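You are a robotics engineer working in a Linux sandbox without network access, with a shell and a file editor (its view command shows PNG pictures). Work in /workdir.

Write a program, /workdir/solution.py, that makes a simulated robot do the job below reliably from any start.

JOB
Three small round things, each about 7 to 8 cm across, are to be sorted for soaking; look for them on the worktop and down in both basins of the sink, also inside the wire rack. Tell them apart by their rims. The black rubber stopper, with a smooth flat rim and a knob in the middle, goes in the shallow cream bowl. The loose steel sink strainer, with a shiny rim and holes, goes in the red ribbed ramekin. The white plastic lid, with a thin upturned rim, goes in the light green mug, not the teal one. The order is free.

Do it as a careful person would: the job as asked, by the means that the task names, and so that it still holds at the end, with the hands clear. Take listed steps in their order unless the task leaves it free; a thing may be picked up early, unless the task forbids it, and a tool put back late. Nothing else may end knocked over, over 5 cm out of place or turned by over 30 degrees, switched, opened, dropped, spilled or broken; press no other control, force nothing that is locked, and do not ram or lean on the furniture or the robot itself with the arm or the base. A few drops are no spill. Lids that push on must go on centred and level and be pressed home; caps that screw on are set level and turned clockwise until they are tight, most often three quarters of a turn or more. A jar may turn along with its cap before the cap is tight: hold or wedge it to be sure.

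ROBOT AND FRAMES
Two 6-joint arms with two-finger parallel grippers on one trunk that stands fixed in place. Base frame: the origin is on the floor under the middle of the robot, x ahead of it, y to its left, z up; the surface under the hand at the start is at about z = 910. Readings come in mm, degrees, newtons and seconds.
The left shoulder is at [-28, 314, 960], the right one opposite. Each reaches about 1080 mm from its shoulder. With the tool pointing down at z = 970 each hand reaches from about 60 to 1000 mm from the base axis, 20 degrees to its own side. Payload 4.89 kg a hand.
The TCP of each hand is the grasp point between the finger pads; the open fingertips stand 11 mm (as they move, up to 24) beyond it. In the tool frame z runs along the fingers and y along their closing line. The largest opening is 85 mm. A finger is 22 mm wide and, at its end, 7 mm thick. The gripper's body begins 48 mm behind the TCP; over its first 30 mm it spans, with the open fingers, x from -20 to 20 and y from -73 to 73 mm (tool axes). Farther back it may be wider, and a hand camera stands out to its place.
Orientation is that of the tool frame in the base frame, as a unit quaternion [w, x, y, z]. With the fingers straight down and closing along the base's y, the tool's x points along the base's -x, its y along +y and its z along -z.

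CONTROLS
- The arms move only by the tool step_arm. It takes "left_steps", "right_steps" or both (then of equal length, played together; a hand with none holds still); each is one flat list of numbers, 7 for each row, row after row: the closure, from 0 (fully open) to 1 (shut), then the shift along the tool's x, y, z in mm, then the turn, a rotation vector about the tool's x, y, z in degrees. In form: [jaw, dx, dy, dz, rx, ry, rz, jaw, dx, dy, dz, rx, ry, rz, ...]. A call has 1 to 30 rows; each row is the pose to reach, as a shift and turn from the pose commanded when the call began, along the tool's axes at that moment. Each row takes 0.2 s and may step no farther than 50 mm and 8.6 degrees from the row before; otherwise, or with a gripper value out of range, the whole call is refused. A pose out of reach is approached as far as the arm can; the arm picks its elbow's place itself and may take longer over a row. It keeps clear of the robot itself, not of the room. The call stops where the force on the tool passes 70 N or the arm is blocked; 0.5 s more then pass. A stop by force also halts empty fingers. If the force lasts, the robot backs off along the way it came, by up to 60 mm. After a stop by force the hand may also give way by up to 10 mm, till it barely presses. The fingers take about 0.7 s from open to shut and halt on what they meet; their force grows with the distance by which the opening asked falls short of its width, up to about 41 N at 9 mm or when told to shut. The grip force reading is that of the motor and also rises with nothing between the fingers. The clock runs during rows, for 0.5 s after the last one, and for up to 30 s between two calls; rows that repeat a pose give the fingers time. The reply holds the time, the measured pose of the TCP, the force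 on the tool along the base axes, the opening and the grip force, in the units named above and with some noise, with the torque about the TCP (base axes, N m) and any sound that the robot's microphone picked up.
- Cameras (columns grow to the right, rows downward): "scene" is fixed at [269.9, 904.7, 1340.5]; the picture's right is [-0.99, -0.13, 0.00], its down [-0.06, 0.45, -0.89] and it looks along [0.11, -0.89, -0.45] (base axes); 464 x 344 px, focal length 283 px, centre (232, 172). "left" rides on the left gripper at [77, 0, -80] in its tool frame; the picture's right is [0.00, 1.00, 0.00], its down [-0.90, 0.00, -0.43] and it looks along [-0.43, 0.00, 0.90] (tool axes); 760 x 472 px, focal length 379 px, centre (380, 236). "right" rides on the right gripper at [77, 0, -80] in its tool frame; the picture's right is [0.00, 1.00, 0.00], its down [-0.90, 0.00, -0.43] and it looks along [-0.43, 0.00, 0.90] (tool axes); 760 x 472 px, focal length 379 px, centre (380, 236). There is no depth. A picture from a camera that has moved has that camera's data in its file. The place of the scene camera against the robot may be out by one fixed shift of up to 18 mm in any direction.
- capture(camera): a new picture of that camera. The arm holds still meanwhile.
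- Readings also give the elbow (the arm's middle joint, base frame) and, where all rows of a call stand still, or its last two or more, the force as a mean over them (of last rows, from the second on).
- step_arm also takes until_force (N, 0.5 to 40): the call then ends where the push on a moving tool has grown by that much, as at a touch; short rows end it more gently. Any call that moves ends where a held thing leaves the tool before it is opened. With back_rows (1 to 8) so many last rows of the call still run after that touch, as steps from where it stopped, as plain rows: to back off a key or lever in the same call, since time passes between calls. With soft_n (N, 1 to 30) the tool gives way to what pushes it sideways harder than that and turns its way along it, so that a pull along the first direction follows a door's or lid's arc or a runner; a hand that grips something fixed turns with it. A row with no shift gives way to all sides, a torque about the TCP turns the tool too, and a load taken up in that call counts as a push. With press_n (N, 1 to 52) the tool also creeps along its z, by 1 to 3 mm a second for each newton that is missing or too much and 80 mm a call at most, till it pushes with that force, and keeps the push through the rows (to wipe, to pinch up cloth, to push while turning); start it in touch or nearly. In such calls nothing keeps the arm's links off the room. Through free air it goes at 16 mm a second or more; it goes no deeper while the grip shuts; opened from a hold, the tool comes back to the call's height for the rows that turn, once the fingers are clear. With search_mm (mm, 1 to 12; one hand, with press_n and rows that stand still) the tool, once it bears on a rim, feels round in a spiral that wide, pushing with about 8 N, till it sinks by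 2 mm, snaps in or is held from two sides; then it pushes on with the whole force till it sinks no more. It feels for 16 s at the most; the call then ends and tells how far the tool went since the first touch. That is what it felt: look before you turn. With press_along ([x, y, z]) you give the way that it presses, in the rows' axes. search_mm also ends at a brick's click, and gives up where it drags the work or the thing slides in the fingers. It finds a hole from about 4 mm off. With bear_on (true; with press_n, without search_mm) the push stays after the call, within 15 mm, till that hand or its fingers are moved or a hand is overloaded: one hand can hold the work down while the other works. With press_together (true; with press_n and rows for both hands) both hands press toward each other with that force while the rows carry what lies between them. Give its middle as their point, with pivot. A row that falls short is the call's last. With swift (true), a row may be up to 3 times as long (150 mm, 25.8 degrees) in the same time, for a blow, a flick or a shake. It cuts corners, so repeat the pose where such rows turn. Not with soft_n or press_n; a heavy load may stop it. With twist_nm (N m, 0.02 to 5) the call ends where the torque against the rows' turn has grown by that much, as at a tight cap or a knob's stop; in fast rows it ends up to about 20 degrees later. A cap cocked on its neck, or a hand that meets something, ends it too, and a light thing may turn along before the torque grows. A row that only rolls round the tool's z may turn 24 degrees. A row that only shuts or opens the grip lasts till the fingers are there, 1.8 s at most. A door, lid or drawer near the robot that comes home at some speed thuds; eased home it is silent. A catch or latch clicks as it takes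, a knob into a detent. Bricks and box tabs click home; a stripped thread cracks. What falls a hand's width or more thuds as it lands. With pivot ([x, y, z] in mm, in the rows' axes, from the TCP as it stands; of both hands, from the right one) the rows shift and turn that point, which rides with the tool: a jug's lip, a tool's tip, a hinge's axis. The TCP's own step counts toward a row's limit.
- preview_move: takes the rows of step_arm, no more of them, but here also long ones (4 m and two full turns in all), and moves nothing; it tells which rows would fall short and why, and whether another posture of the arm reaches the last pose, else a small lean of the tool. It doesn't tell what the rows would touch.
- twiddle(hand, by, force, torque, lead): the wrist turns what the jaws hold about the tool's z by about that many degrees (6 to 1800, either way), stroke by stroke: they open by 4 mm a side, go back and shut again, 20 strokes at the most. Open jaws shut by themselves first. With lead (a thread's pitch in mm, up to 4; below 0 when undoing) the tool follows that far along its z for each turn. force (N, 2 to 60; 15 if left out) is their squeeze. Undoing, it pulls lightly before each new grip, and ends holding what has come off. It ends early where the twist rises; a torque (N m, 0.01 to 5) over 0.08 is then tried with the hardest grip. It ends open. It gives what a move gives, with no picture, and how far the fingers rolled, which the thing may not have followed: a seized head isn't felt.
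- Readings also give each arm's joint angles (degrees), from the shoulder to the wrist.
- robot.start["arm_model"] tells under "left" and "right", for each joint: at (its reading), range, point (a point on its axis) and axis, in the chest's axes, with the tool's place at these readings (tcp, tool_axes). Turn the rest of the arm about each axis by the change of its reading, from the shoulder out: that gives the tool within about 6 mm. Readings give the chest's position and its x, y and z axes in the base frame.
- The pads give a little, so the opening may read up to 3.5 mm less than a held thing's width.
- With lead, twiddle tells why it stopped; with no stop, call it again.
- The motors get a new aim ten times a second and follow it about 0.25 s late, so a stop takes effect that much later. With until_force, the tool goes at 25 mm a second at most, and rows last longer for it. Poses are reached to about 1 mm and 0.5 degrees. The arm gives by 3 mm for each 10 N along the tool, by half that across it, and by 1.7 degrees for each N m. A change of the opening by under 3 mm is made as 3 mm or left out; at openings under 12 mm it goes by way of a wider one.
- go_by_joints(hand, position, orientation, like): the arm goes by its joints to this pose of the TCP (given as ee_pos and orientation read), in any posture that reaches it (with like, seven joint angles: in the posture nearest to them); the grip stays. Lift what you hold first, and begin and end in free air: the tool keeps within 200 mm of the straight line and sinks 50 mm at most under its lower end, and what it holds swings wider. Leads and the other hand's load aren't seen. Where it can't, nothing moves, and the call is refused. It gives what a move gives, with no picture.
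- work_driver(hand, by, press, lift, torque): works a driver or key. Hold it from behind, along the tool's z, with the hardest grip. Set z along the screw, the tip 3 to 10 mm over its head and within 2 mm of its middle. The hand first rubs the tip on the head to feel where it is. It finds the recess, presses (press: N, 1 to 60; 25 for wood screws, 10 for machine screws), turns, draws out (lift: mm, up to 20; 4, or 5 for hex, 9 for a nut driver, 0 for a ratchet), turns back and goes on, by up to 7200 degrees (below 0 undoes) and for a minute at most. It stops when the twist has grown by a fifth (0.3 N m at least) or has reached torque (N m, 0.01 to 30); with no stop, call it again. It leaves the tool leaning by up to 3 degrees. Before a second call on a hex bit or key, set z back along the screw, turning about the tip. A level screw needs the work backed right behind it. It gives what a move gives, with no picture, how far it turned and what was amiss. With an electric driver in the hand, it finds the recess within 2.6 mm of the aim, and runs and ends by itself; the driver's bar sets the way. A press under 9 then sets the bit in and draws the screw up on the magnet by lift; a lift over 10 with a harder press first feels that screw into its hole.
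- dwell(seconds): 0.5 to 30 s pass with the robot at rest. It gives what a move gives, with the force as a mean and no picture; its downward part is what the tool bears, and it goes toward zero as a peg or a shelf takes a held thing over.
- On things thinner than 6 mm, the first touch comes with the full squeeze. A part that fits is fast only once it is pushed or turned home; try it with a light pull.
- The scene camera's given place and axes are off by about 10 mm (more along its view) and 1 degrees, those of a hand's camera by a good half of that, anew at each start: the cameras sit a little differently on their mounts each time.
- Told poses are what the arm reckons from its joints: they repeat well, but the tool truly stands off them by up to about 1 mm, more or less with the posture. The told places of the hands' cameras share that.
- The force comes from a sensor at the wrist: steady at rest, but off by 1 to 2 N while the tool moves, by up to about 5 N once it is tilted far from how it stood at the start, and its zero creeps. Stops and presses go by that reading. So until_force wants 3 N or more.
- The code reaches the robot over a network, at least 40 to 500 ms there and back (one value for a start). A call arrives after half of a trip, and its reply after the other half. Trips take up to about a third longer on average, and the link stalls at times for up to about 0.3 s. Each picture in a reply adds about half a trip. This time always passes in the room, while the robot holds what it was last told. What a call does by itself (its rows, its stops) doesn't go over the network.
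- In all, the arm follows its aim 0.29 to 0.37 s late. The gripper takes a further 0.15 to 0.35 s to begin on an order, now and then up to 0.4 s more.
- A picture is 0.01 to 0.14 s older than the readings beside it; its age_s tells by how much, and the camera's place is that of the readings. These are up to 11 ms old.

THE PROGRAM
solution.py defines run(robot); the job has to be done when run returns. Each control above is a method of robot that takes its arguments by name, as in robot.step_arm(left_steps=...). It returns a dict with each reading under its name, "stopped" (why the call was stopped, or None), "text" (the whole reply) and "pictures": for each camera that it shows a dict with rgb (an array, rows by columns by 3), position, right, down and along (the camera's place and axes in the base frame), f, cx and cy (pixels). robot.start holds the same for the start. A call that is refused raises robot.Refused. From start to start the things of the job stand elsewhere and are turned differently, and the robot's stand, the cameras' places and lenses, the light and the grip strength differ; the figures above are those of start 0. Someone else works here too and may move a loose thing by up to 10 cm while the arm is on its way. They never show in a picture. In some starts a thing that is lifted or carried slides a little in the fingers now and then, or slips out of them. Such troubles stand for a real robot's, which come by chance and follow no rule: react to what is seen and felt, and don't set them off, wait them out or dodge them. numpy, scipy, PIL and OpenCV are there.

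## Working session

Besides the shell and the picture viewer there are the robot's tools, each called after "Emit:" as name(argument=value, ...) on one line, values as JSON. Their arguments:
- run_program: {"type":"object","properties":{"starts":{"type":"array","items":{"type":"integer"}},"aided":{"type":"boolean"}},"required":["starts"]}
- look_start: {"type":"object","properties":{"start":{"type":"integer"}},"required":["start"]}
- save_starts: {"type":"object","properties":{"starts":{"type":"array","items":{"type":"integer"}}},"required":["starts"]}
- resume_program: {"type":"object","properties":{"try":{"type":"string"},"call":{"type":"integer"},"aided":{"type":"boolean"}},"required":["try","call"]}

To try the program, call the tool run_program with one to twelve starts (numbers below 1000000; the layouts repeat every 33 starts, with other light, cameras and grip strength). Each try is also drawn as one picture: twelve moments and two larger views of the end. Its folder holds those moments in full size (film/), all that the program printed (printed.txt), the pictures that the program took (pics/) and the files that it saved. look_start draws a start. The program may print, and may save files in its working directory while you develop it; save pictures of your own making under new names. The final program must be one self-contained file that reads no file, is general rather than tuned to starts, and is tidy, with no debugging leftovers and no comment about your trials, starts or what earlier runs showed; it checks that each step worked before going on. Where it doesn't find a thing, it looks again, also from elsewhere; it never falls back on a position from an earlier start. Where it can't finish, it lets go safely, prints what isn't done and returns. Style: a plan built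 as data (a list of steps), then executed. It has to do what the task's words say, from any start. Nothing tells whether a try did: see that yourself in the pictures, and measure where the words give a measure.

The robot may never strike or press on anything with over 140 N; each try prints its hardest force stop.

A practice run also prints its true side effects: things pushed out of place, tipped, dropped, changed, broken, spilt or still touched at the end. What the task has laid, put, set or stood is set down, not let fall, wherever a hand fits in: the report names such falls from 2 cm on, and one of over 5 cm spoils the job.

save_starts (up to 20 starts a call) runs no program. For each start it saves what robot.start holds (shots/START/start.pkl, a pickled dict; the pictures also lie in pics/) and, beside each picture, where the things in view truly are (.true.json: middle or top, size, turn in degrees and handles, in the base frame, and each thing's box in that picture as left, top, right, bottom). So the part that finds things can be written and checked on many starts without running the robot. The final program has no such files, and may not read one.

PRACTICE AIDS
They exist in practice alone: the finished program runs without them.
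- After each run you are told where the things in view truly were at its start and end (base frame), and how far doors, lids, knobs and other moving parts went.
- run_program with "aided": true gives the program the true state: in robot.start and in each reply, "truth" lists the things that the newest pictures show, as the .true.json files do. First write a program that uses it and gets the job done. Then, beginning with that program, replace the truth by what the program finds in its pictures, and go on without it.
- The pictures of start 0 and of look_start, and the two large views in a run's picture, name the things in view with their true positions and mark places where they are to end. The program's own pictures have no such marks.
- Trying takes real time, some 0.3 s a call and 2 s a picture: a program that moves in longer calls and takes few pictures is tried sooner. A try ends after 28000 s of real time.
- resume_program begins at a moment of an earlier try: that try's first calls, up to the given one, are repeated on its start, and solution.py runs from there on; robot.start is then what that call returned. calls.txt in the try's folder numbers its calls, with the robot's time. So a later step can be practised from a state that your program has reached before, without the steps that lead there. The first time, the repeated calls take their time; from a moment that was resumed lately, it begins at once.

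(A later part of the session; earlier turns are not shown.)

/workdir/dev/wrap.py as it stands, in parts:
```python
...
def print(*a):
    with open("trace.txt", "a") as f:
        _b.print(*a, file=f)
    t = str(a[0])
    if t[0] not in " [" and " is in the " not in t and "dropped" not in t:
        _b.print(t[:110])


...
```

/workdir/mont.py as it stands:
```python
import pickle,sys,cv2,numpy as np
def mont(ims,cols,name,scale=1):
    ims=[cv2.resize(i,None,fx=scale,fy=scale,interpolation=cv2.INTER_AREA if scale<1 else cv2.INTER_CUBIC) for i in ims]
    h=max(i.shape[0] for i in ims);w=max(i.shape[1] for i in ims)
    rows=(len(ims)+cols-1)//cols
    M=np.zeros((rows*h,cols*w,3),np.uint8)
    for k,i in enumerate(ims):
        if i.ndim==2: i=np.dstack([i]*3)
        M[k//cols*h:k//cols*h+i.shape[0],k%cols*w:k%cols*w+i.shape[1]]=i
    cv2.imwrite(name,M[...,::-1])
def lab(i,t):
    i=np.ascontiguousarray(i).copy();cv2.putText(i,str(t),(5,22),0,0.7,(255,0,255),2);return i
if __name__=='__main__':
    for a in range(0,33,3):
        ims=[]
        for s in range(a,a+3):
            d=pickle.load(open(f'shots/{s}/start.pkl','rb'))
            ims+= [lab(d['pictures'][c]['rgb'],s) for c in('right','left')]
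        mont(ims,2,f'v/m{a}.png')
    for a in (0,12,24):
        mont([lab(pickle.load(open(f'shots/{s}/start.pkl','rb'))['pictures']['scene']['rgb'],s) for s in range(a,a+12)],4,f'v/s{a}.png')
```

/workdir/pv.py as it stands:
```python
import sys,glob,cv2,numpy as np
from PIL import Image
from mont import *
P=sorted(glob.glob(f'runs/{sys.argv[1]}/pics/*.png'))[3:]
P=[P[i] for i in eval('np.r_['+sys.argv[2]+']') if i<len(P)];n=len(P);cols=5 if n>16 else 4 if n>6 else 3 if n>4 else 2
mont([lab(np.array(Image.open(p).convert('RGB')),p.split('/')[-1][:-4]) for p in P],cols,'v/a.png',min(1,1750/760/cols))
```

View /workdir/v/a.png

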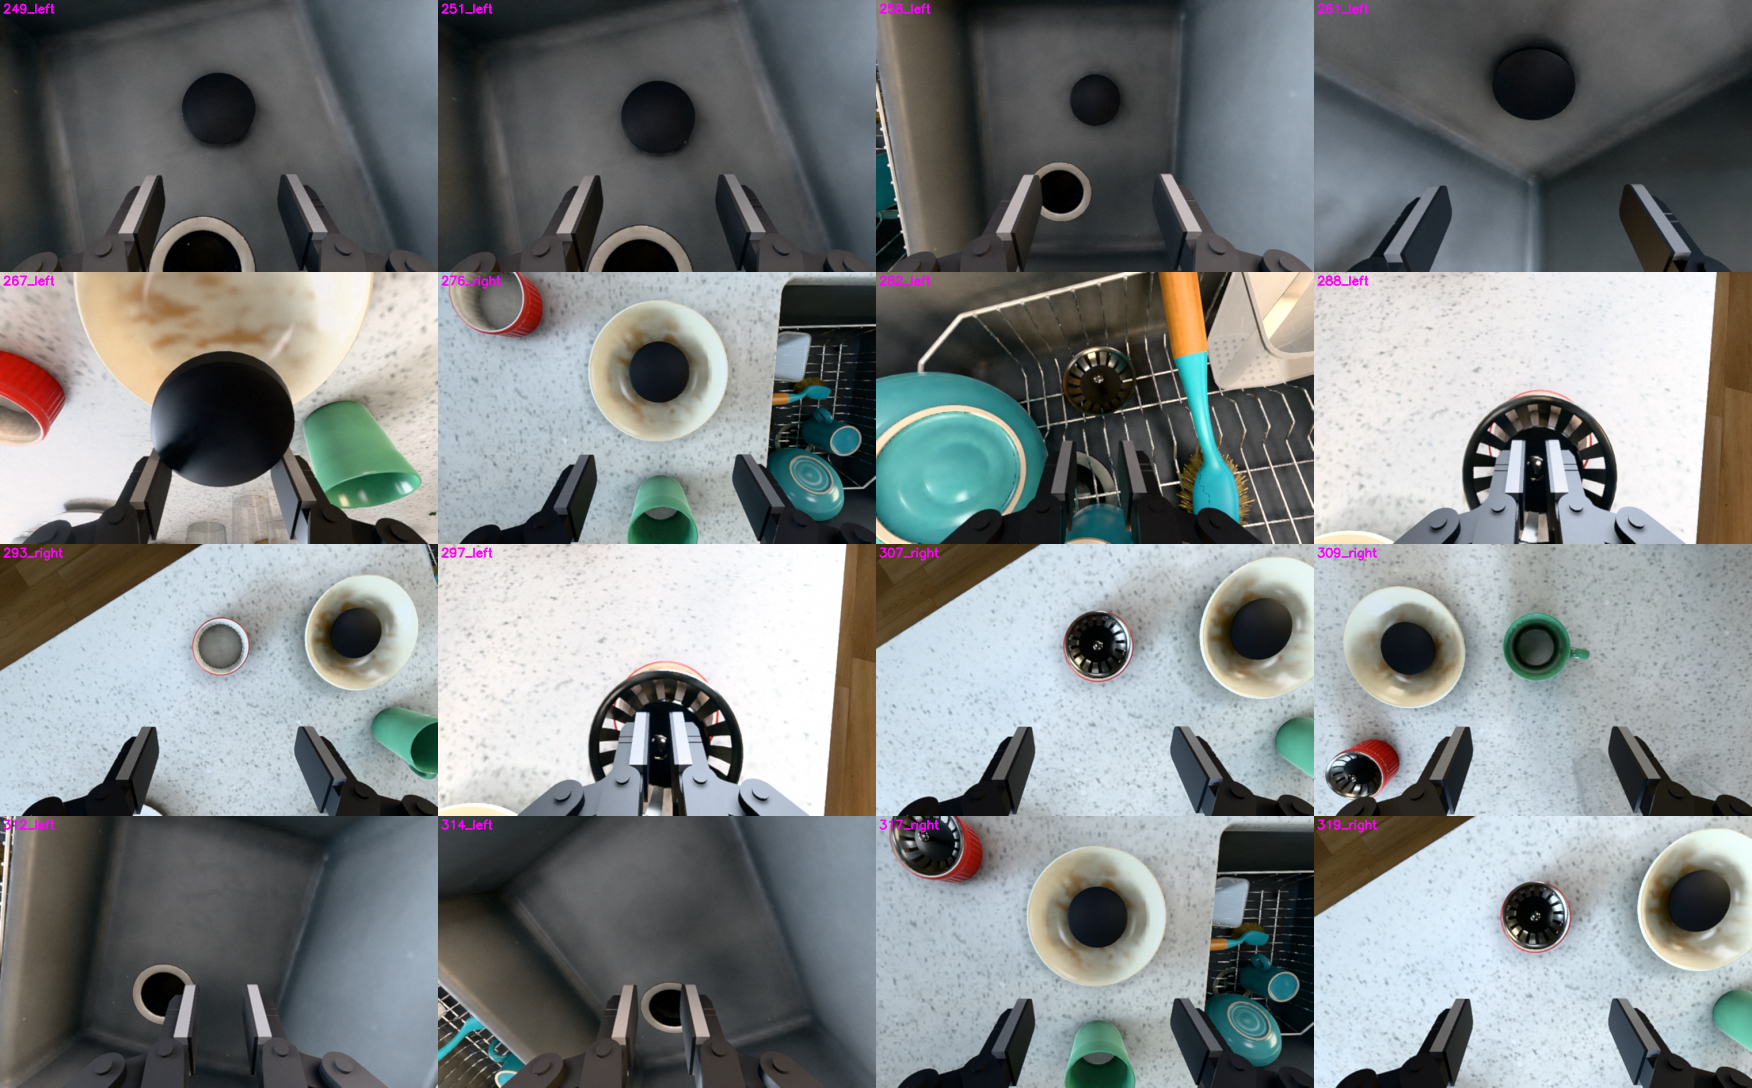

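Emit:
run_program(starts=[1002,1003,1004,1005,1006,1007,1008,1009,1010,1011,1012,1013])

```text
start 1002: the program ran to its end; ended at 302 s after 92 calls; force stops 0; side effects: none; picture: runs/020_start1002/film.png
truly, at the start (base frame, mm): sink stopper middle [578.0, 435.0, 650.0], turned 67.0 degrees; cream bowl middle [486.0, -170.0, 932.0], turned -90.0 degrees; sink strainer middle [637.0, 73.0, 671.0], turned -90.0 degrees; ramekin middle [331.0, -394.0, 933.0], turned 28.0 degrees; plastic lid middle [307.0, -171.0, 915.0], turned 44.0 degrees; green mug middle [606.0, -396.0, 955.0], turned -146.0 degrees
truly, at the end (base frame, mm): sink stopper middle [486.0, -169.0, 929.0], turned 6.0 degrees; cream bowl middle [486.0, -170.0, 932.0], turned -90.0 degrees; sink strainer middle [329.0, -394.0, 951.0], turned -137.0 degrees; ramekin middle [331.0, -394.0, 933.0], turned 29.0 degrees; plastic lid middle [622.0, -384.0, 922.0], turned 8.0 degrees; green mug middle [607.0, -395.0, 955.0], turned -147.0 degrees
truly, parts that move: tap lever turns from 0 (shut) to 30 (open) degrees: -0 at the start, -0 to -0 on the way, -0 at the end; temperature collar turns from 0 (shut) to 90 (open) degrees: -0 at the start, -0 to -0 on the way, -0 at the end; tap spout turns from 0 (shut) to 60 (open) degrees: 0 at the start, 0 to 0 on the way, 0 at the end; soap pump slides from 0 (shut) to 13 (open) mm: -0 at the start, -0 to -0 on the way, -0 at the end; grinding plate turns from 0 (shut) to 360 (open) degrees: 0 at the start, 0 to 0 on the way, 0 at the end; disposer button slides from 0 (shut) to 5 (open) mm: -0 at the start, -0 to -0 on the way, -0 at the end
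the plastic lid is in the light green mug
the sink stopper is in the cream bowl
the sink strainer is in the red ramekin

start 1003: the program ran to its end; ended at 452 s after 119 calls; force stops 0; side effects: spout was changed; picture: runs/020_start1003/film.png
truly, at the start (base frame, mm): sink stopper middle [313.0, 952.0, 650.0], turned -147.0 degrees; cream bowl middle [747.0, 158.0, 932.0], turned -128.0 degrees; sink strainer middle [647.0, 608.0, 671.0], turned -45.0 degrees; ramekin middle [1001.0, -24.0, 933.0], turned 1.0 degrees; plastic lid middle [862.0, 49.0, 915.0], turned -142.0 degrees; green mug middle [1045.0, 210.0, 955.0], turned -53.0 degrees
truly, at the end (base frame, mm): sink stopper middle [746.0, 157.0, 929.0], turned 120.0 degrees; cream bowl middle [747.0, 158.0, 932.0], turned -128.0 degrees; sink strainer middle [992.0, -26.0, 951.0], turned -85.0 degrees; ramekin middle [998.0, -22.0, 933.0], turned 4.0 degrees; green mug middle [1045.0, 210.0, 955.0], turned -53.0 degrees
truly, parts that move: disposer button slides from 0 (shut) to 5 (open) mm: -0 at the start, -0 to -0 on the way, -0 at the end; tap lever turns from 0 (shut) to 30 (open) degrees: -0 at the start, -0 to -0 on the way, -0 at the end; temperature collar turns from 0 (shut) to 90 (open) degrees: -0 at the start, -0 to -0 on the way, -0 at the end; tap spout turns from 0 (shut) to 60 (open) degrees: 0 at the start, -23.8 to 0 on the way, -23.8 at the end; soap pump slides from 0 (shut) to 13 (open) mm: -0 at the start, -0 to -0 on the way, -0 at the end; grinding plate turns from 0 (shut) to 360 (open) degrees: 0 at the start, 0 to 0 on the way, 0 at the end
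the plastic lid is in the light green mug
the sink stopper is in the cream bowl
the sink strainer is in the red ramekin

start 1004: the program ran to its end; ended at 389 s after 112 calls; force stops 0; side effects: none; picture: runs/020_start1004/film.png
truly, at the start (base frame, mm): sink stopper middle [829.0, 388.0, 650.0], turned 31.0 degrees; cream bowl middle [800.0, -271.0, 932.0], turned -90.0 degrees; sink strainer middle [887.0, -77.0, 671.0], turned -90.0 degrees; ramekin middle [552.0, -517.0, 933.0], turned -178.0 degrees; plastic lid middle [557.0, -234.0, 915.0], turned 105.0 degrees; green mug middle [994.0, -398.0, 955.0], turned -25.0 degrees
truly, at the end (base frame, mm): sink stopper middle [799.0, -269.0, 929.0], turned -135.0 degrees; cream bowl middle [800.0, -271.0, 932.0], turned -90.0 degrees; sink strainer middle [552.0, -518.0, 951.0], turned -136.0 degrees; ramekin middle [553.0, -517.0, 933.0], turned -178.0 degrees; green mug middle [993.0, -398.0, 955.0], turned -25.0 degrees
truly, parts that move: dishwasher power button slides from 0 (shut) to 2 (open) mm: -0 at the start, -0 to -0 on the way, -0 at the end; dishwasher program dial turns from 0 (shut) to 240 (open) degrees: 0 at the start, 0 to 0 on the way, 0 at the end; tap lever turns from 0 (shut) to 30 (open) degrees: -0 at the start, -0 to -0 on the way, -0 at the end; temperature collar turns from 0 (shut) to 90 (open) degrees: -0 at the start, -0 to -0 on the way, -0 at the end; tap spout turns from 0 (shut) to 60 (open) degrees: 0 at the start, 0 to 0 on the way, 0 at the end; soap pump slides from 0 (shut) to 13 (open) mm: -0 at the start, -0 to -0 on the way, -0 at the end; disposer button slides from 0 (shut) to 5 (open) mm: -0 at the start, -0 to -0 on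 the way, -0 at the end; grinding plate turns from 0 (shut) to 360 (open) degrees: 0 at the start, 0 to 0 on the way, 0 at the end
the sink strainer slipped out of the fingers
the fingers missed the sink strainer
the plastic lid is in the light green mug
the sink stopper is in the cream bowl
the sink strainer is in the red ramekin

start 1005: the program ran to its end; ended at 398 s after 113 calls; force stops 0; side effects: none; picture: runs/020_start1005/film.png
truly, at the start (base frame, mm): sink stopper middle [776.0, 430.0, 650.0], turned 92.0 degrees; cream bowl middle [825.0, -358.0, 932.0], turned 147.0 degrees; sink strainer middle [837.0, -27.0, 671.0], turned -90.0 degrees; ramekin middle [631.0, -560.0, 933.0], turned 77.0 degrees; plastic lid middle [573.0, -228.0, 915.0], turned -128.0 degrees; green mug middle [855.0, -609.0, 955.0], turned -131.0 degrees
truly, at the end (base frame, mm): sink stopper middle [825.0, -358.0, 929.0], turned -14.0 degrees; cream bowl middle [825.0, -358.0, 932.0], turned 147.0 degrees; sink strainer middle [630.0, -561.0, 951.0], turned -134.0 degrees; ramekin middle [631.0, -560.0, 933.0], turned 77.0 degrees; green mug middle [855.0, -609.0, 955.0], turned -131.0 degrees
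truly, parts that move: dishwasher program dial turns from 0 (shut) to 240 (open) degrees: 0 at the start, 0 to 0 on the way, 0 at the end; tap lever turns from 0 (shut) to 30 (open) degrees: -0 at the start, -0 to -0 on the way, -0 at the end; tap spout turns from 0 (shut) to 60 (open) degrees: 0 at the start, 0 to 0 on the way, 0 at the end; soap pump slides from 0 (shut) to 13 (open) mm: -0 at the start, -0 to -0 on the way, -0 at the end; grinding plate turns from 0 (shut) to 360 (open) degrees: 0 at the start, 0 to 0 on the way, 0 at the end; disposer button slides from 0 (shut) to 5 (open) mm: -0 at the start, -0 to -0 on the way, -0 at the end
the plastic lid is in the light green mug
the sink stopper is in the cream bowl
the sink strainer is in the red ramekin

start 1006: the program ran to its end; ended at 289 s after 86 calls; force stops 0; side effects: none; picture: runs/020_start1006/film.png
truly, at the start (base frame, mm): sink stopper middle [313.0, 964.0, 650.0], turned 33.0 degrees; cream bowl middle [827.0, 349.0, 932.0], turned 54.0 degrees; sink strainer middle [647.0, 608.0, 671.0], turned -45.0 degrees; ramekin middle [743.0, 91.0, 933.0], turned -54.0 degrees; plastic lid middle [624.0, 187.0, 915.0], turned -117.0 degrees; green mug middle [900.0, 46.0, 955.0], turned 68.0 degrees
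truly, at the end (base frame, mm): sink stopper middle [826.0, 349.0, 929.0], turned -41.0 degrees; cream bowl middle [827.0, 349.0, 932.0], turned 54.0 degrees; sink strainer middle [742.0, 91.0, 951.0], turned -105.0 degrees; ramekin middle [743.0, 91.0, 933.0], turned -54.0 degrees; plastic lid middle [894.0, 28.0, 922.0], turned -112.0 degrees; green mug middle [900.0, 46.0, 955.0], turned 68.0 degrees
truly, parts that move: tap lever turns from 0 (shut) to 30 (open) degrees: -0 at the start, -0 to -0 on the way, -0 at the end; temperature collar turns from 0 (shut) to 90 (open) degrees: -0 at the start, -0 to -0 on the way, -0 at the end; tap spout turns from 0 (shut) to 60 (open) degrees: 0 at the start, 0 to 0 on the way, 0 at the end; soap pump slides from 0 (shut) to 13 (open) mm: -0 at the start, -0 to -0 on the way, -0 at the end; grinding plate turns from 0 (shut) to 360 (open) degrees: 0 at the start, 0 to 0 on the way, 0 at the end
the plastic lid is in the light green mug
the sink stopper is in the cream bowl
the sink strainer is in the red ramekin

start 1007: the program ran to its end; ended at 351 s after 103 calls; force stops 0; side effects: none; picture: runs/020_start1007/film.png
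truly, at the start (base frame, mm): sink stopper middle [828.0, 833.0, 650.0], turned 75.0 degrees; cream bowl middle [700.0, 28.0, 932.0], turned -90.0 degrees; sink strainer middle [787.0, 223.0, 671.0], turned -90.0 degrees; ramekin middle [559.0, -181.0, 933.0], turned -75.0 degrees; plastic lid middle [481.0, 251.0, 915.0], turned -14.0 degrees; green mug middle [923.0, -148.0, 955.0], turned 11.0 degrees
truly, at the end (base frame, mm): sink stopper middle [699.0, 29.0, 929.0], turned 15.0 degrees; cream bowl middle [700.0, 28.0, 932.0], turned -90.0 degrees; sink strainer middle [557.0, -182.0, 951.0], turned -120.0 degrees; ramekin middle [559.0, -181.0, 933.0], turned -75.0 degrees; green mug middle [923.0, -148.0, 955.0], turned 11.0 degrees
truly, parts that move: dishwasher program dial turns from 0 (shut) to 240 (open) degrees: 0 at the start, 0 to 0 on the way, 0 at the end; tap lever turns from 0 (shut) to 30 (open) degrees: -0 at the start, -0 to -0 on the way, -0 at the end; temperature collar turns from 0 (shut) to 90 (open) degrees: -0 at the start, -0 to -0 on the way, -0 at the end; tap spout turns from 0 (shut) to 60 (open) degrees: 0 at the start, 0 to 0 on the way, 0 at the end; disposer button slides from 0 (shut) to 5 (open) mm: -0 at the start, -0 to -0 on the way, -0 at the end; grinding plate turns from 0 (shut) to 360 (open) degrees: 0 at the start, 0 to 0 on the way, 0 at the end; right sink cupboard door turns from 0 (shut) to 108 (open) degrees: 0 at the start, 0 to 0 on the way, 0 at the end
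the fingers missed the plastic lid
the plastic lid is in the light green mug
the sink stopper is in the cream bowl
the sink strainer is in the red ramekin

start 1008: the program ran to its end; ended at 300 s after 90 calls; force stops 0; side effects: none; picture: runs/020_start1008/film.png
truly, at the start (base frame, mm): sink stopper middle [759.0, 399.0, 650.0], turned 0.0 degrees; cream bowl middle [600.0, -138.0, 932.0], turned -90.0 degrees; sink strainer middle [688.0, 23.0, 671.0], turned -90.0 degrees; ramekin middle [445.0, -338.0, 933.0], turned -103.0 degrees; plastic lid middle [463.0, -117.0, 915.0], turned -80.0 degrees; green mug middle [588.0, -325.0, 955.0], turned 116.0 degrees; juice glass middle [850.0, -460.0, 956.0], turned -90.0 degrees
truly, at the end (base frame, mm): sink stopper middle [598.0, -139.0, 929.0], turned -45.0 degrees; cream bowl middle [600.0, -138.0, 932.0], turned -90.0 degrees; sink strainer middle [444.0, -337.0, 951.0], turned -122.0 degrees; ramekin middle [445.0, -338.0, 933.0], turned -104.0 degrees; plastic lid middle [596.0, -342.0, 922.0], turned -114.0 degrees; green mug middle [588.0, -325.0, 955.0], turned 116.0 degrees
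truly, parts that move: dishwasher program dial turns from 0 (shut) to 240 (open) degrees: 0 at the start, 0 to 0 on the way, 0 at the end; tap lever turns from 0 (shut) to 30 (open) degrees: -0 at the start, -0 to -0 on the way, -0 at the end; temperature collar turns from 0 (shut) to 90 (open) degrees: -0 at the start, -0 to -0 on the way, -0 at the end; tap spout turns from 0 (shut) to 60 (open) degrees: 0 at the start, 0 to 0 on the way, 0 at the end; disposer button slides from 0 (shut) to 5 (open) mm: -0 at the start, -0 to -0 on the way, -0 at the end; grinding plate turns from 0 (shut) to 360 (open) degrees: 0 at the start, 0 to 0 on the way, 0 at the end; right sink cupboard door turns from 0 (shut) to 108 (open) degrees: 0 at the start, 0 to 0 on the way, 0 at the end
the plastic lid is in the light green mug
the sink stopper is in the cream bowl
the sink strainer is in the red ramekin

start 1009: the program ran to its end; ended at 445 s after 124 calls; force stops 0; side effects: none; picture: runs/020_start1009/film.png
truly, at the start (base frame, mm): sink stopper middle [815.0, 206.0, 650.0], turned 127.0 degrees; cream bowl middle [813.0, -425.0, 932.0], turned 148.0 degrees; sink strainer middle [787.0, -177.0, 671.0], turned -90.0 degrees; ramekin middle [583.0, -842.0, 933.0], turned -103.0 degrees; plastic lid middle [544.0, -582.0, 915.0], turned 144.0 degrees; green mug middle [766.0, -808.0, 955.0], turned 167.0 degrees
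truly, at the end (base frame, mm): sink stopper middle [813.0, -424.0, 929.0], turned 85.0 degrees; cream bowl middle [813.0, -425.0, 932.0], turned 148.0 degrees; sink strainer middle [584.0, -843.0, 951.0], turned -121.0 degrees; ramekin middle [583.0, -842.0, 933.0], turned -102.0 degrees; green mug middle [766.0, -808.0, 955.0], turned 167.0 degrees
truly, parts that move: tap lever turns from 0 (shut) to 30 (open) degrees: -0 at the start, -0 to -0 on the way, -0 at the end; temperature collar turns from 0 (shut) to 90 (open) degrees: -0 at the start, -0 to -0 on the way, -0 at the end; tap spout turns from 0 (shut) to 60 (open) degrees: 0 at the start, 0 to 0 on the way, 0 at the end; soap pump slides from 0 (shut) to 13 (open) mm: -0 at the start, -0 to -0 on the way, -0 at the end; grinding plate turns from 0 (shut) to 360 (open) degrees: 0 at the start, 0 to 0 on the way, 0 at the end; disposer button slides from 0 (shut) to 5 (open) mm: -0 at the start, -0 to -0 on the way, -0 at the end
the fingers missed the plastic lid
the plastic lid is in the light green mug
the sink stopper is in the cream bowl
the sink strainer is in the red ramekin

start 1010: the program ran to its end; ended at 335 s after 92 calls; force stops 0; side effects: none; picture: runs/020_start1010/film.png
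truly, at the start (base frame, mm): sink stopper middle [831.0, 894.0, 650.0], turned -11.0 degrees; cream bowl middle [877.0, 14.0, 932.0], turned -10.0 degrees; sink strainer middle [788.0, 323.0, 671.0], turned -90.0 degrees; ramekin middle [460.0, -126.0, 933.0], turned -1.0 degrees; plastic lid middle [561.0, 181.0, 915.0], turned -154.0 degrees; green mug middle [605.0, -318.0, 955.0], turned -50.0 degrees
truly, at the end (base frame, mm): sink stopper middle [881.0, 13.0, 929.0], turned -75.0 degrees; cream bowl middle [877.0, 14.0, 932.0], turned -10.0 degrees; sink strainer middle [460.0, -129.0, 951.0], turned -133.0 degrees; ramekin middle [460.0, -126.0, 933.0], turned -1.0 degrees; plastic lid middle [594.0, -304.0, 922.0], turned 161.0 degrees; green mug middle [605.0, -318.0, 955.0], turned -50.0 degrees
truly, parts that move: dishwasher program dial turns from 0 (shut) to 240 (open) degrees: 0 at the start, 0 to 0 on the way, 0 at the end; tap lever turns from 0 (shut) to 30 (open) degrees: -0 at the start, -0 to -0 on the way, -0 at the end; tap spout turns from 0 (shut) to 60 (open) degrees: 0 at the start, 0 to 0 on the way, 0 at the end; grinding plate turns from 0 (shut) to 360 (open) degrees: 0 at the start, 0 to 0 on the way, 0 at the end; disposer button slides from 0 (shut) to 5 (open) mm: -0 at the start, -0 to -0 on the way, -0 at the end; right sink cupboard door turns from 0 (shut) to 108 (open) degrees: 0 at the start, 0 to 0 on the way, 0 at the end
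the plastic lid is in the light green mug
the sink stopper is in the cream bowl
the sink strainer is in the red ramekin

start 1011: the program ran to its end; ended at 359 s after 101 calls; force stops 0; side effects: none; picture: runs/020_start1011/film.png
truly, at the start (base frame, mm): sink stopper middle [900.0, 483.0, 650.0], turned 173.0 degrees; cream bowl middle [669.0, -273.0, 932.0], turned -86.0 degrees; sink strainer middle [787.0, -27.0, 671.0], turned -90.0 degrees; ramekin middle [604.0, -716.0, 933.0], turned -134.0 degrees; plastic lid middle [510.0, -347.0, 915.0], turned 122.0 degrees; green mug middle [699.0, -519.0, 955.0], turned -15.0 degrees
truly, at the end (base frame, mm): sink stopper middle [667.0, -271.0, 929.0], turned 102.0 degrees; cream bowl middle [669.0, -273.0, 932.0], turned -86.0 degrees; sink strainer middle [606.0, -716.0, 951.0], turned -105.0 degrees; ramekin middle [605.0, -716.0, 933.0], turned -134.0 degrees; green mug middle [699.0, -519.0, 955.0], turned -15.0 degrees
truly, parts that move: dishwasher program dial turns from 0 (shut) to 240 (open) degrees: 0 at the start, 0 to 0 on the way, 0 at the end; tap lever turns from 0 (shut) to 30 (open) degrees: -0 at the start, -0 to -0 on the way, -0 at the end; temperature collar turns from 0 (shut) to 90 (open) degrees: -0 at the start, -0 to -0 on the way, -0 at the end; tap spout turns from 0 (shut) to 60 (open) degrees: 0 at the start, 0 to 0 on the way, 0 at the end; soap pump slides from 0 (shut) to 13 (open) mm: -0 at the start, -0 to -0 on the way, -0 at the end; grinding plate turns from 0 (shut) to 360 (open) degrees: 0 at the start, 0 to 0 on the way, 0 at the end; disposer button slides from 0 (shut) to 5 (open) mm: -0 at the start, -0 to -0 on the way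, -0 at the end
the plastic lid is in the light green mug
the sink stopper is in the cream bowl
the sink strainer is in the red ramekin

start 1012: the program ran to its end; ended at 387 s after 112 calls; force stops 0; side effects: none; picture: runs/020_start1012/film.png
truly, at the start (base frame, mm): sink stopper middle [749.0, 313.0, 650.0], turned -40.0 degrees; cream bowl middle [806.0, -389.0, 932.0], turned 80.0 degrees; sink strainer middle [787.0, -77.0, 671.0], turned -90.0 degrees; ramekin middle [491.0, -530.0, 933.0], turned -41.0 degrees; plastic lid middle [436.0, -18.0, 915.0], turned 19.0 degrees; green mug middle [745.0, -601.0, 955.0], turned -121.0 degrees
truly, at the end (base frame, mm): sink stopper middle [806.0, -389.0, 929.0], turned -103.0 degrees; cream bowl middle [806.0, -389.0, 932.0], turned 80.0 degrees; sink strainer middle [492.0, -531.0, 951.0], turned -121.0 degrees; ramekin middle [491.0, -530.0, 933.0], turned -41.0 degrees; green mug middle [745.0, -601.0, 955.0], turned -121.0 degrees
truly, parts that move: tap lever turns from 0 (shut) to 30 (open) degrees: -0 at the start, -0 to -0 on the way, -0 at the end; tap spout turns from 0 (shut) to 60 (open) degrees: 0 at the start, 0 to 0 on the way, 0 at the end; soap pump slides from 0 (shut) to 13 (open) mm: -0 at the start, -0 to -0 on the way, -0 at the end; grinding plate turns from 0 (shut) to 360 (open) degrees: 0 at the start, 0 to 0 on the way, 0 at the end; disposer button slides from 0 (shut) to 5 (open) mm: -0 at the start, -0 to -0 on the way, -0 at the end
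the plastic lid is in the light green mug
the sink stopper is in the cream bowl
the sink strainer is in the red ramekin

start 1013: the program ran to its end; ended at 320 s after 88 calls; force stops 0; side effects: none; picture: runs/020_start1013/film.png
truly, at the start (base frame, mm): sink stopper middle [501.0, 358.0, 650.0], turned 51.0 degrees; cream bowl middle [550.0, -227.0, 932.0], turned -90.0 degrees; sink strainer middle [637.0, -27.0, 671.0], turned -90.0 degrees; ramekin middle [328.0, -473.0, 933.0], turned 101.0 degrees; plastic lid middle [340.0, -74.0, 915.0], turned -58.0 degrees; green mug middle [509.0, -434.0, 955.0], turned 111.0 degrees; juice glass middle [800.0, -510.0, 956.0], turned -90.0 degrees
truly, at the end (base frame, mm): sink stopper middle [549.0, -227.0, 929.0], turned 21.0 degrees; cream bowl middle [550.0, -227.0, 932.0], turned -90.0 degrees; sink strainer middle [326.0, -474.0, 951.0], turned -152.0 degrees; ramekin middle [327.0, -474.0, 933.0], turned 101.0 degrees; plastic lid middle [515.0, -453.0, 922.0], turned -118.0 degrees; green mug middle [509.0, -434.0, 955.0], turned 111.0 degrees
truly, parts that move: tap lever turns from 0 (shut) to 30 (open) degrees: -0 at the start, -0 to -0 on the way, -0 at the end; temperature collar turns from 0 (shut) to 90 (open) degrees: -0 at the start, -0 to -0 on the way, -0 at the end; tap spout turns from 0 (shut) to 60 (open) degrees: 0 at the start, 0 to 0 on the way, 0 at the end; grinding plate turns from 0 (shut) to 360 (open) degrees: 0 at the start, 0 to 0 on the way, 0 at the end
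the plastic lid is in the light green mug
the sink stopper is in the cream bowl
the sink strainer is in the red ramekin
```

View /workdir/runs/020_start1003/film.png

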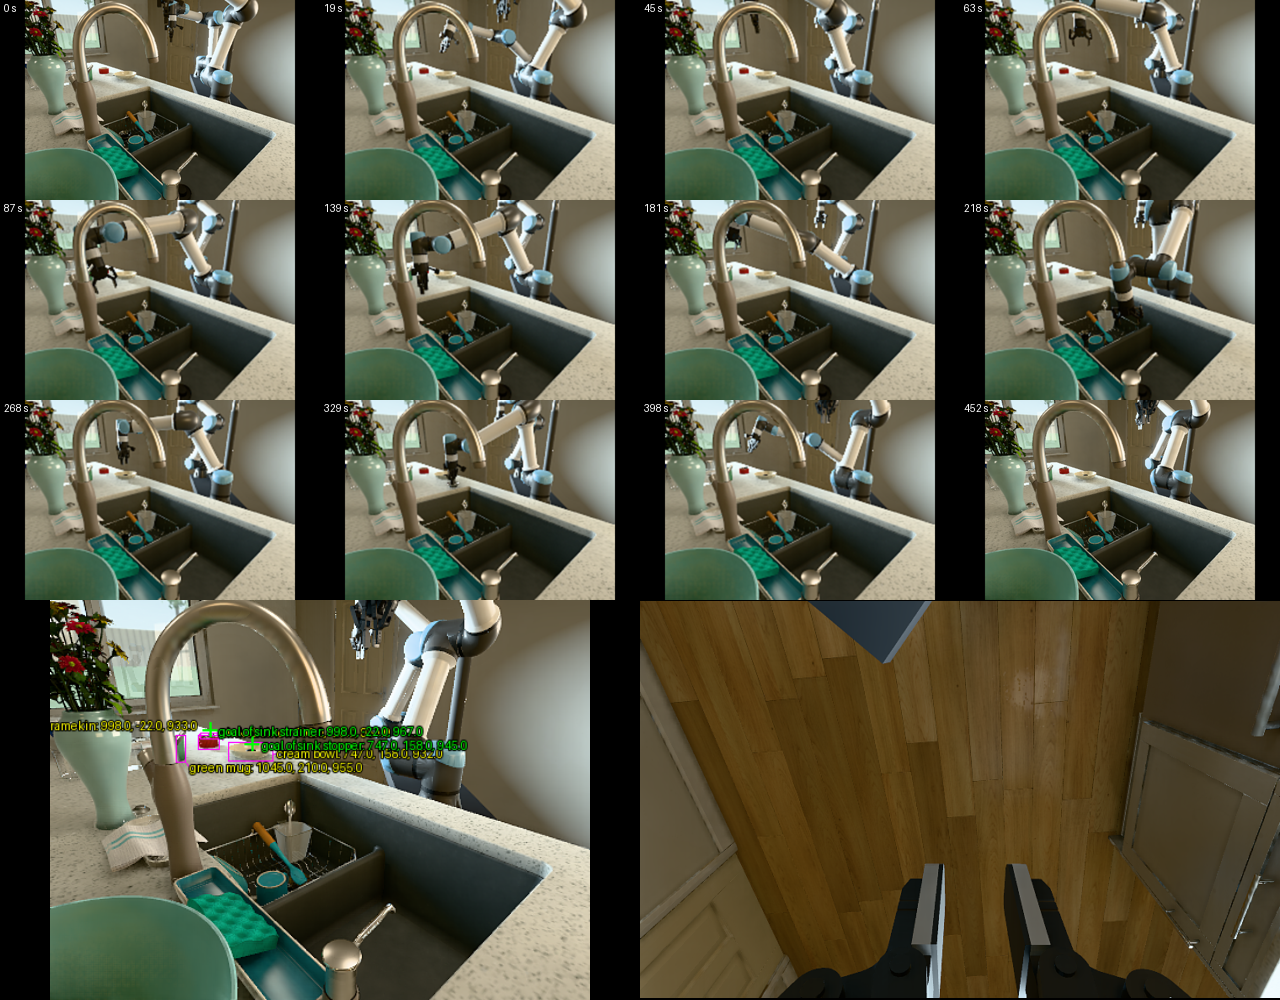

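```bash
cd /workdir; python3 pv.py 020_start1003 0:40; ls runs/020_start1003/film; ls -d runs/*start13 runs/*start16
```

```text
00_0s.png
01_19s.png
02_45s.png
03_63s.png
04_87s.png
05_139s.png
06_181s.png
07_218s.png
08_268s.png
09_329s.png
10_398s.png
11_452s.png
runs/003_start13
runs/010_start13
runs/012_start16
runs/013_start13
```

View /workdir/v/a.png

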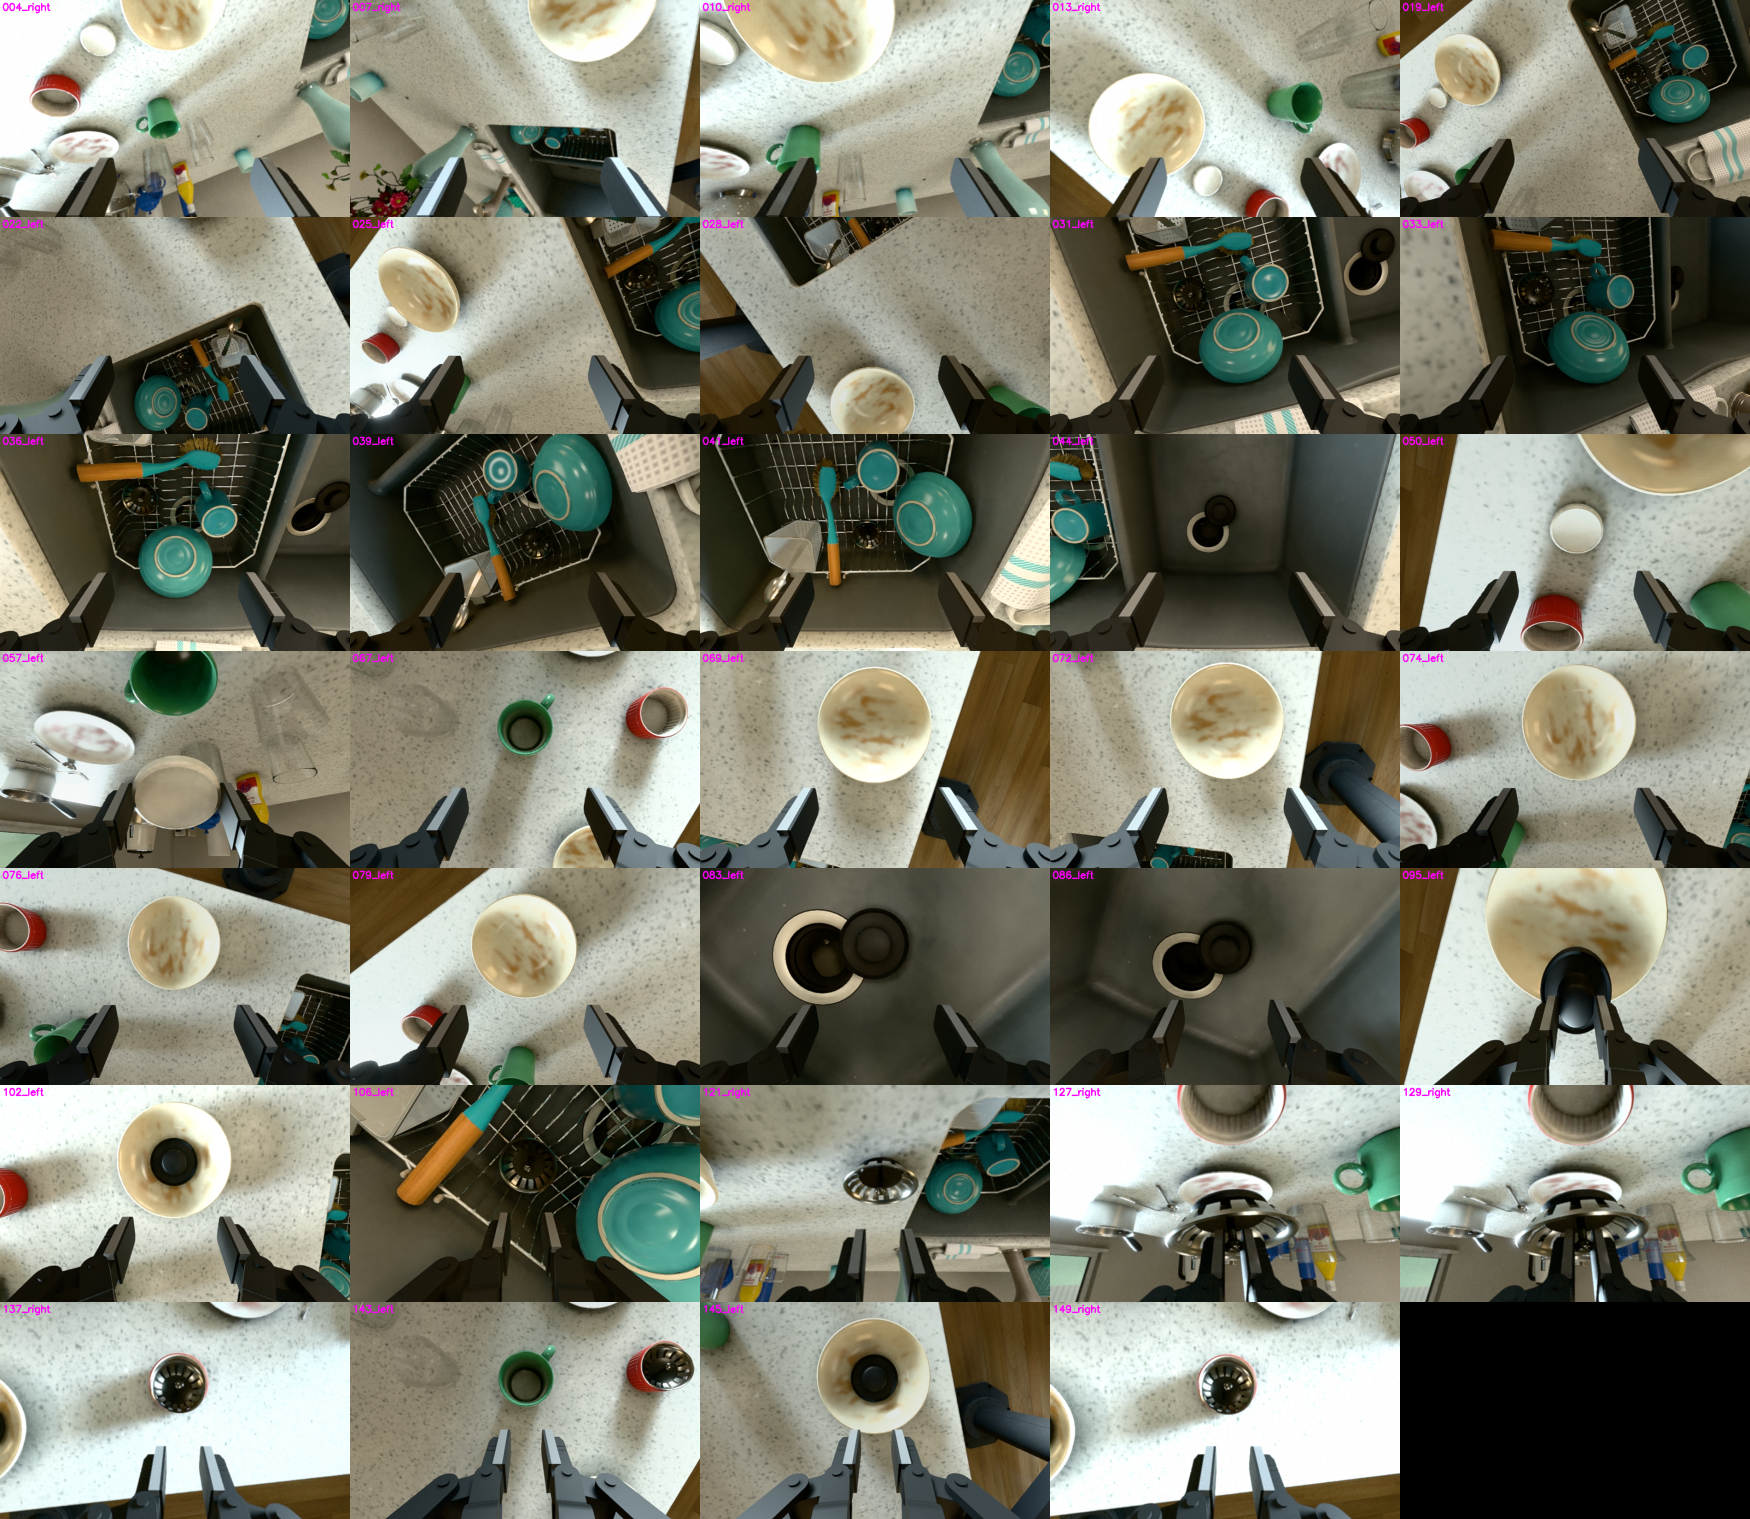

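```bash
cd /workdir; sed -n 52,80p runs/020_start1003/calls.txt; cat runs/020_start1003/pics/083_left.json; cat common.py; python3 - <<'E'
from mont import *
from PIL import Image
mont([np.array(Image.open(f'/workdir/runs/020_start1003/film/{n}.png').convert('RGB')) for n in('06_181s','07_218s','08_268s','11_452s')],2,'/workdir/v/a.png',1.6)
E
```

```text
52 191.7 s capture
53 197.2 s step_arm
54 197.7 s capture
55 200.6 s step_arm
56 200.9 s capture
57 205.5 s step_arm
58 205.9 s capture
59 218.4 s step_arm
60 221.8 s step_arm
61 222.2 s capture
62 225.6 s step_arm
63 228.4 s step_arm
64 228.7 s capture
65 236.5 s step_arm
66 238.2 s step_arm
67 240.4 s step_arm
68 244.3 s step_arm
69 252.0 s step_arm
70 255.5 s step_arm
71 255.9 s capture
72 258.4 s step_arm
73 263.2 s step_arm
74 265.3 s step_arm
75 268.0 s step_arm
76 272.1 s step_arm
77 272.5 s capture
78 291.6 s step_arm
79 301.1 s step_arm
80 301.5 s capture
{"position": [309.6, 950.2, 847.9], "right": [-1.0, 0.0024, 0.0029], "down": [0.0028, 0.9859, 0.1673], "along": [-0.0024, 0.1673, -0.9859], "f": 379.0, "cx": 380.0, "cy": 236.0, "age_s": 0.103}import json,pickle,glob,numpy as np
def load(parts=None):
    import types,sys
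    m=types.ModuleType('sol');sys.modules['sol']=m
    exec(compile(''.join(open(f).read() for f in sorted(glob.glob('/workdir/src/p*.py'))),'sol','exec'),m.__dict__);return m
def truth(s):
    s%=33;T={}
    for c in ('scene','left','right'):
        for t in json.load(open(f'/workdir/shots/{s}/pics/000_{c}.true.json'))['things']:T[t['name']]=t
    a=np.radians(T["sink strainer"]["yaw"]+90);R=np.array([[np.cos(a),-np.sin(a)],[np.sin(a),np.cos(a)]])
    o=np.array(T['sink strainer']['centre'][:2])-R@[265,-290];return T,np.array([*o,a])
def feet(T):
    F={}
    for n,k in(('sink stopper',)*2,('sink strainer',)*2,('plastic lid',)*2,('cream bowl',)*2,('red ramekin','ramekin'),('light green mug','green mug')):
        if k not in T:continue
        t=T[k];p=np.array(t['centre'][:2]+[t['foot_top_z'][0]])
        if k=='green mug':a=np.radians(t['yaw']);p[:2]-=18.5*np.array([np.cos(a),np.sin(a)])
        F[n]=p
    return F
```

View /workdir/v/a.png

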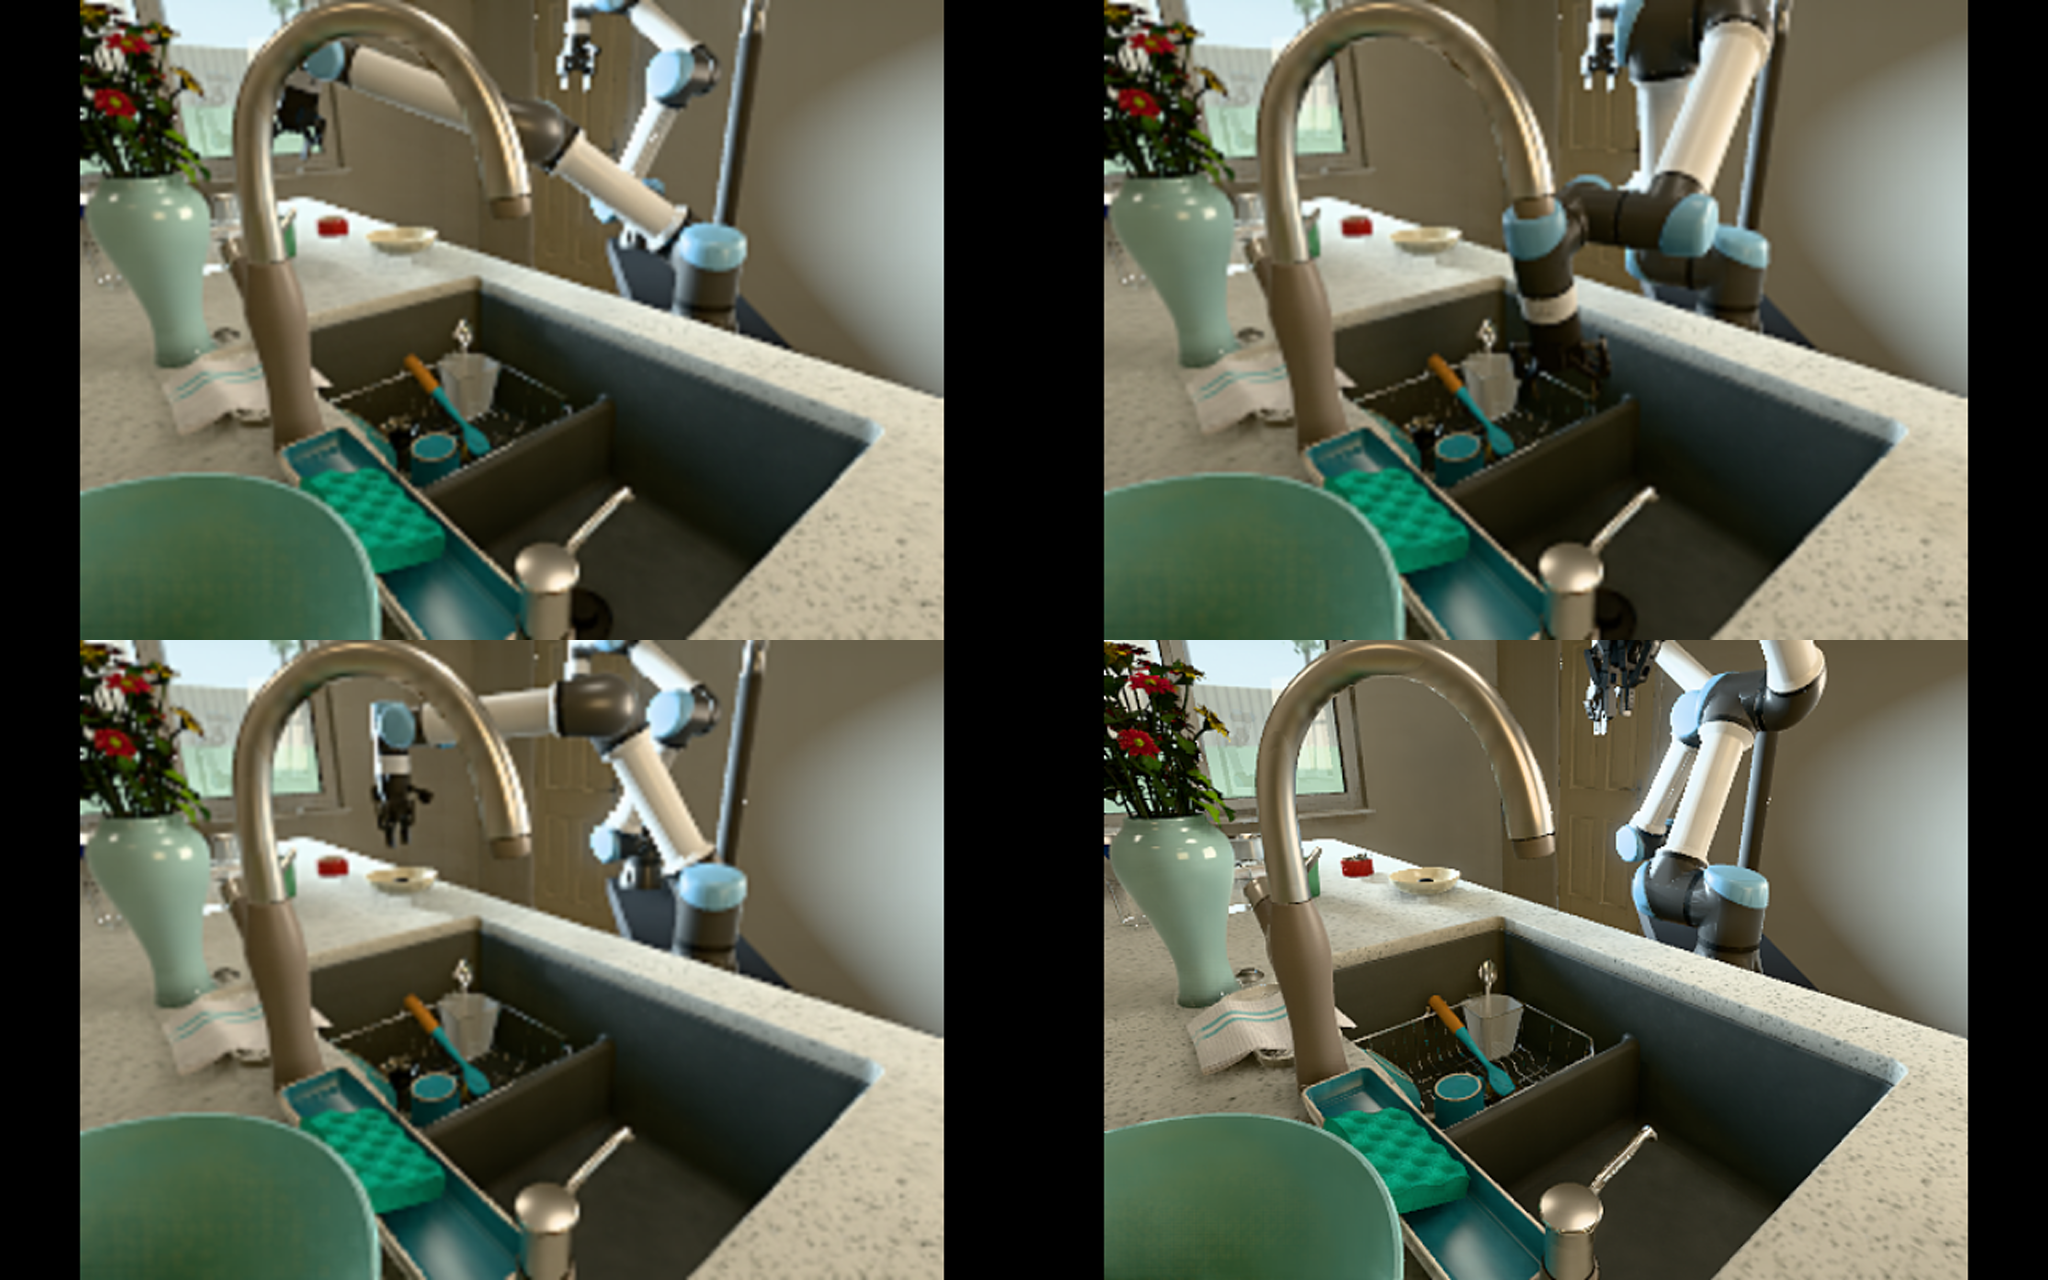

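```bash
cd /workdir; python3 - <<'E'
from mont import *
from PIL import Image
import glob
F=sorted(glob.glob('/workdir/runs/020_start1003/film/*.png'))
I=[np.array(Image.open(f).convert('RGB')) for f in F];print([i.shape for i in I])
mont([lab(cv2.resize(i[:200,120:400],None,fx=1.5,fy=1.5),f.split('/')[-1]) for i,f in zip(I,F)],4,'/workdir/v/a.png',1)
E
sed -n 1,52p runs/020_start1003/calls.txt | tr '\n' ';'
```

```text
[(400, 640, 3), (400, 640, 3), (400, 640, 3), (400, 640, 3), (400, 640, 3), (400, 640, 3), (400, 640, 3), (400, 640, 3), (400, 640, 3), (400, 640, 3), (400, 640, 3), (400, 640, 3)]
1 3.7 s step_arm;2 8.0 s step_arm;3 8.4 s capture;4 13.9 s step_arm;5 14.3 s capture;6 19.4 s step_arm;7 19.8 s capture;8 25.8 s step_arm;9 26.2 s capture;10 37.3 s step_arm;11 41.1 s step_arm;12 45.2 s step_arm;13 45.7 s capture;14 51.2 s step_arm;15 51.6 s capture;16 57.1 s step_arm;17 57.5 s capture;18 63.0 s step_arm;19 63.4 s capture;20 72.6 s step_arm;21 73.0 s capture;22 75.9 s step_arm;23 76.4 s capture;24 79.7 s step_arm;25 80.2 s capture;26 86.6 s step_arm;27 87.0 s capture;28 90.5 s step_arm;29 90.9 s capture;30 97.1 s step_arm;31 97.5 s capture;32 129.6 s step_arm;33 138.9 s step_arm;34 143.9 s step_arm;35 144.4 s capture;36 150.2 s step_arm;37 152.4 s step_arm;38 155.5 s step_arm;39 159.0 s step_arm;40 159.4 s capture;41 161.6 s step_arm;42 167.1 s step_arm;43 168.8 s step_arm;44 171.0 s step_arm;45 173.9 s step_arm;46 181.1 s step_arm;47 183.4 s step_arm;48 183.8 s capture;49 188.0 s step_arm;50 188.4 s capture;51 191.3 s step_arm;52 191.7 s capture;
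```

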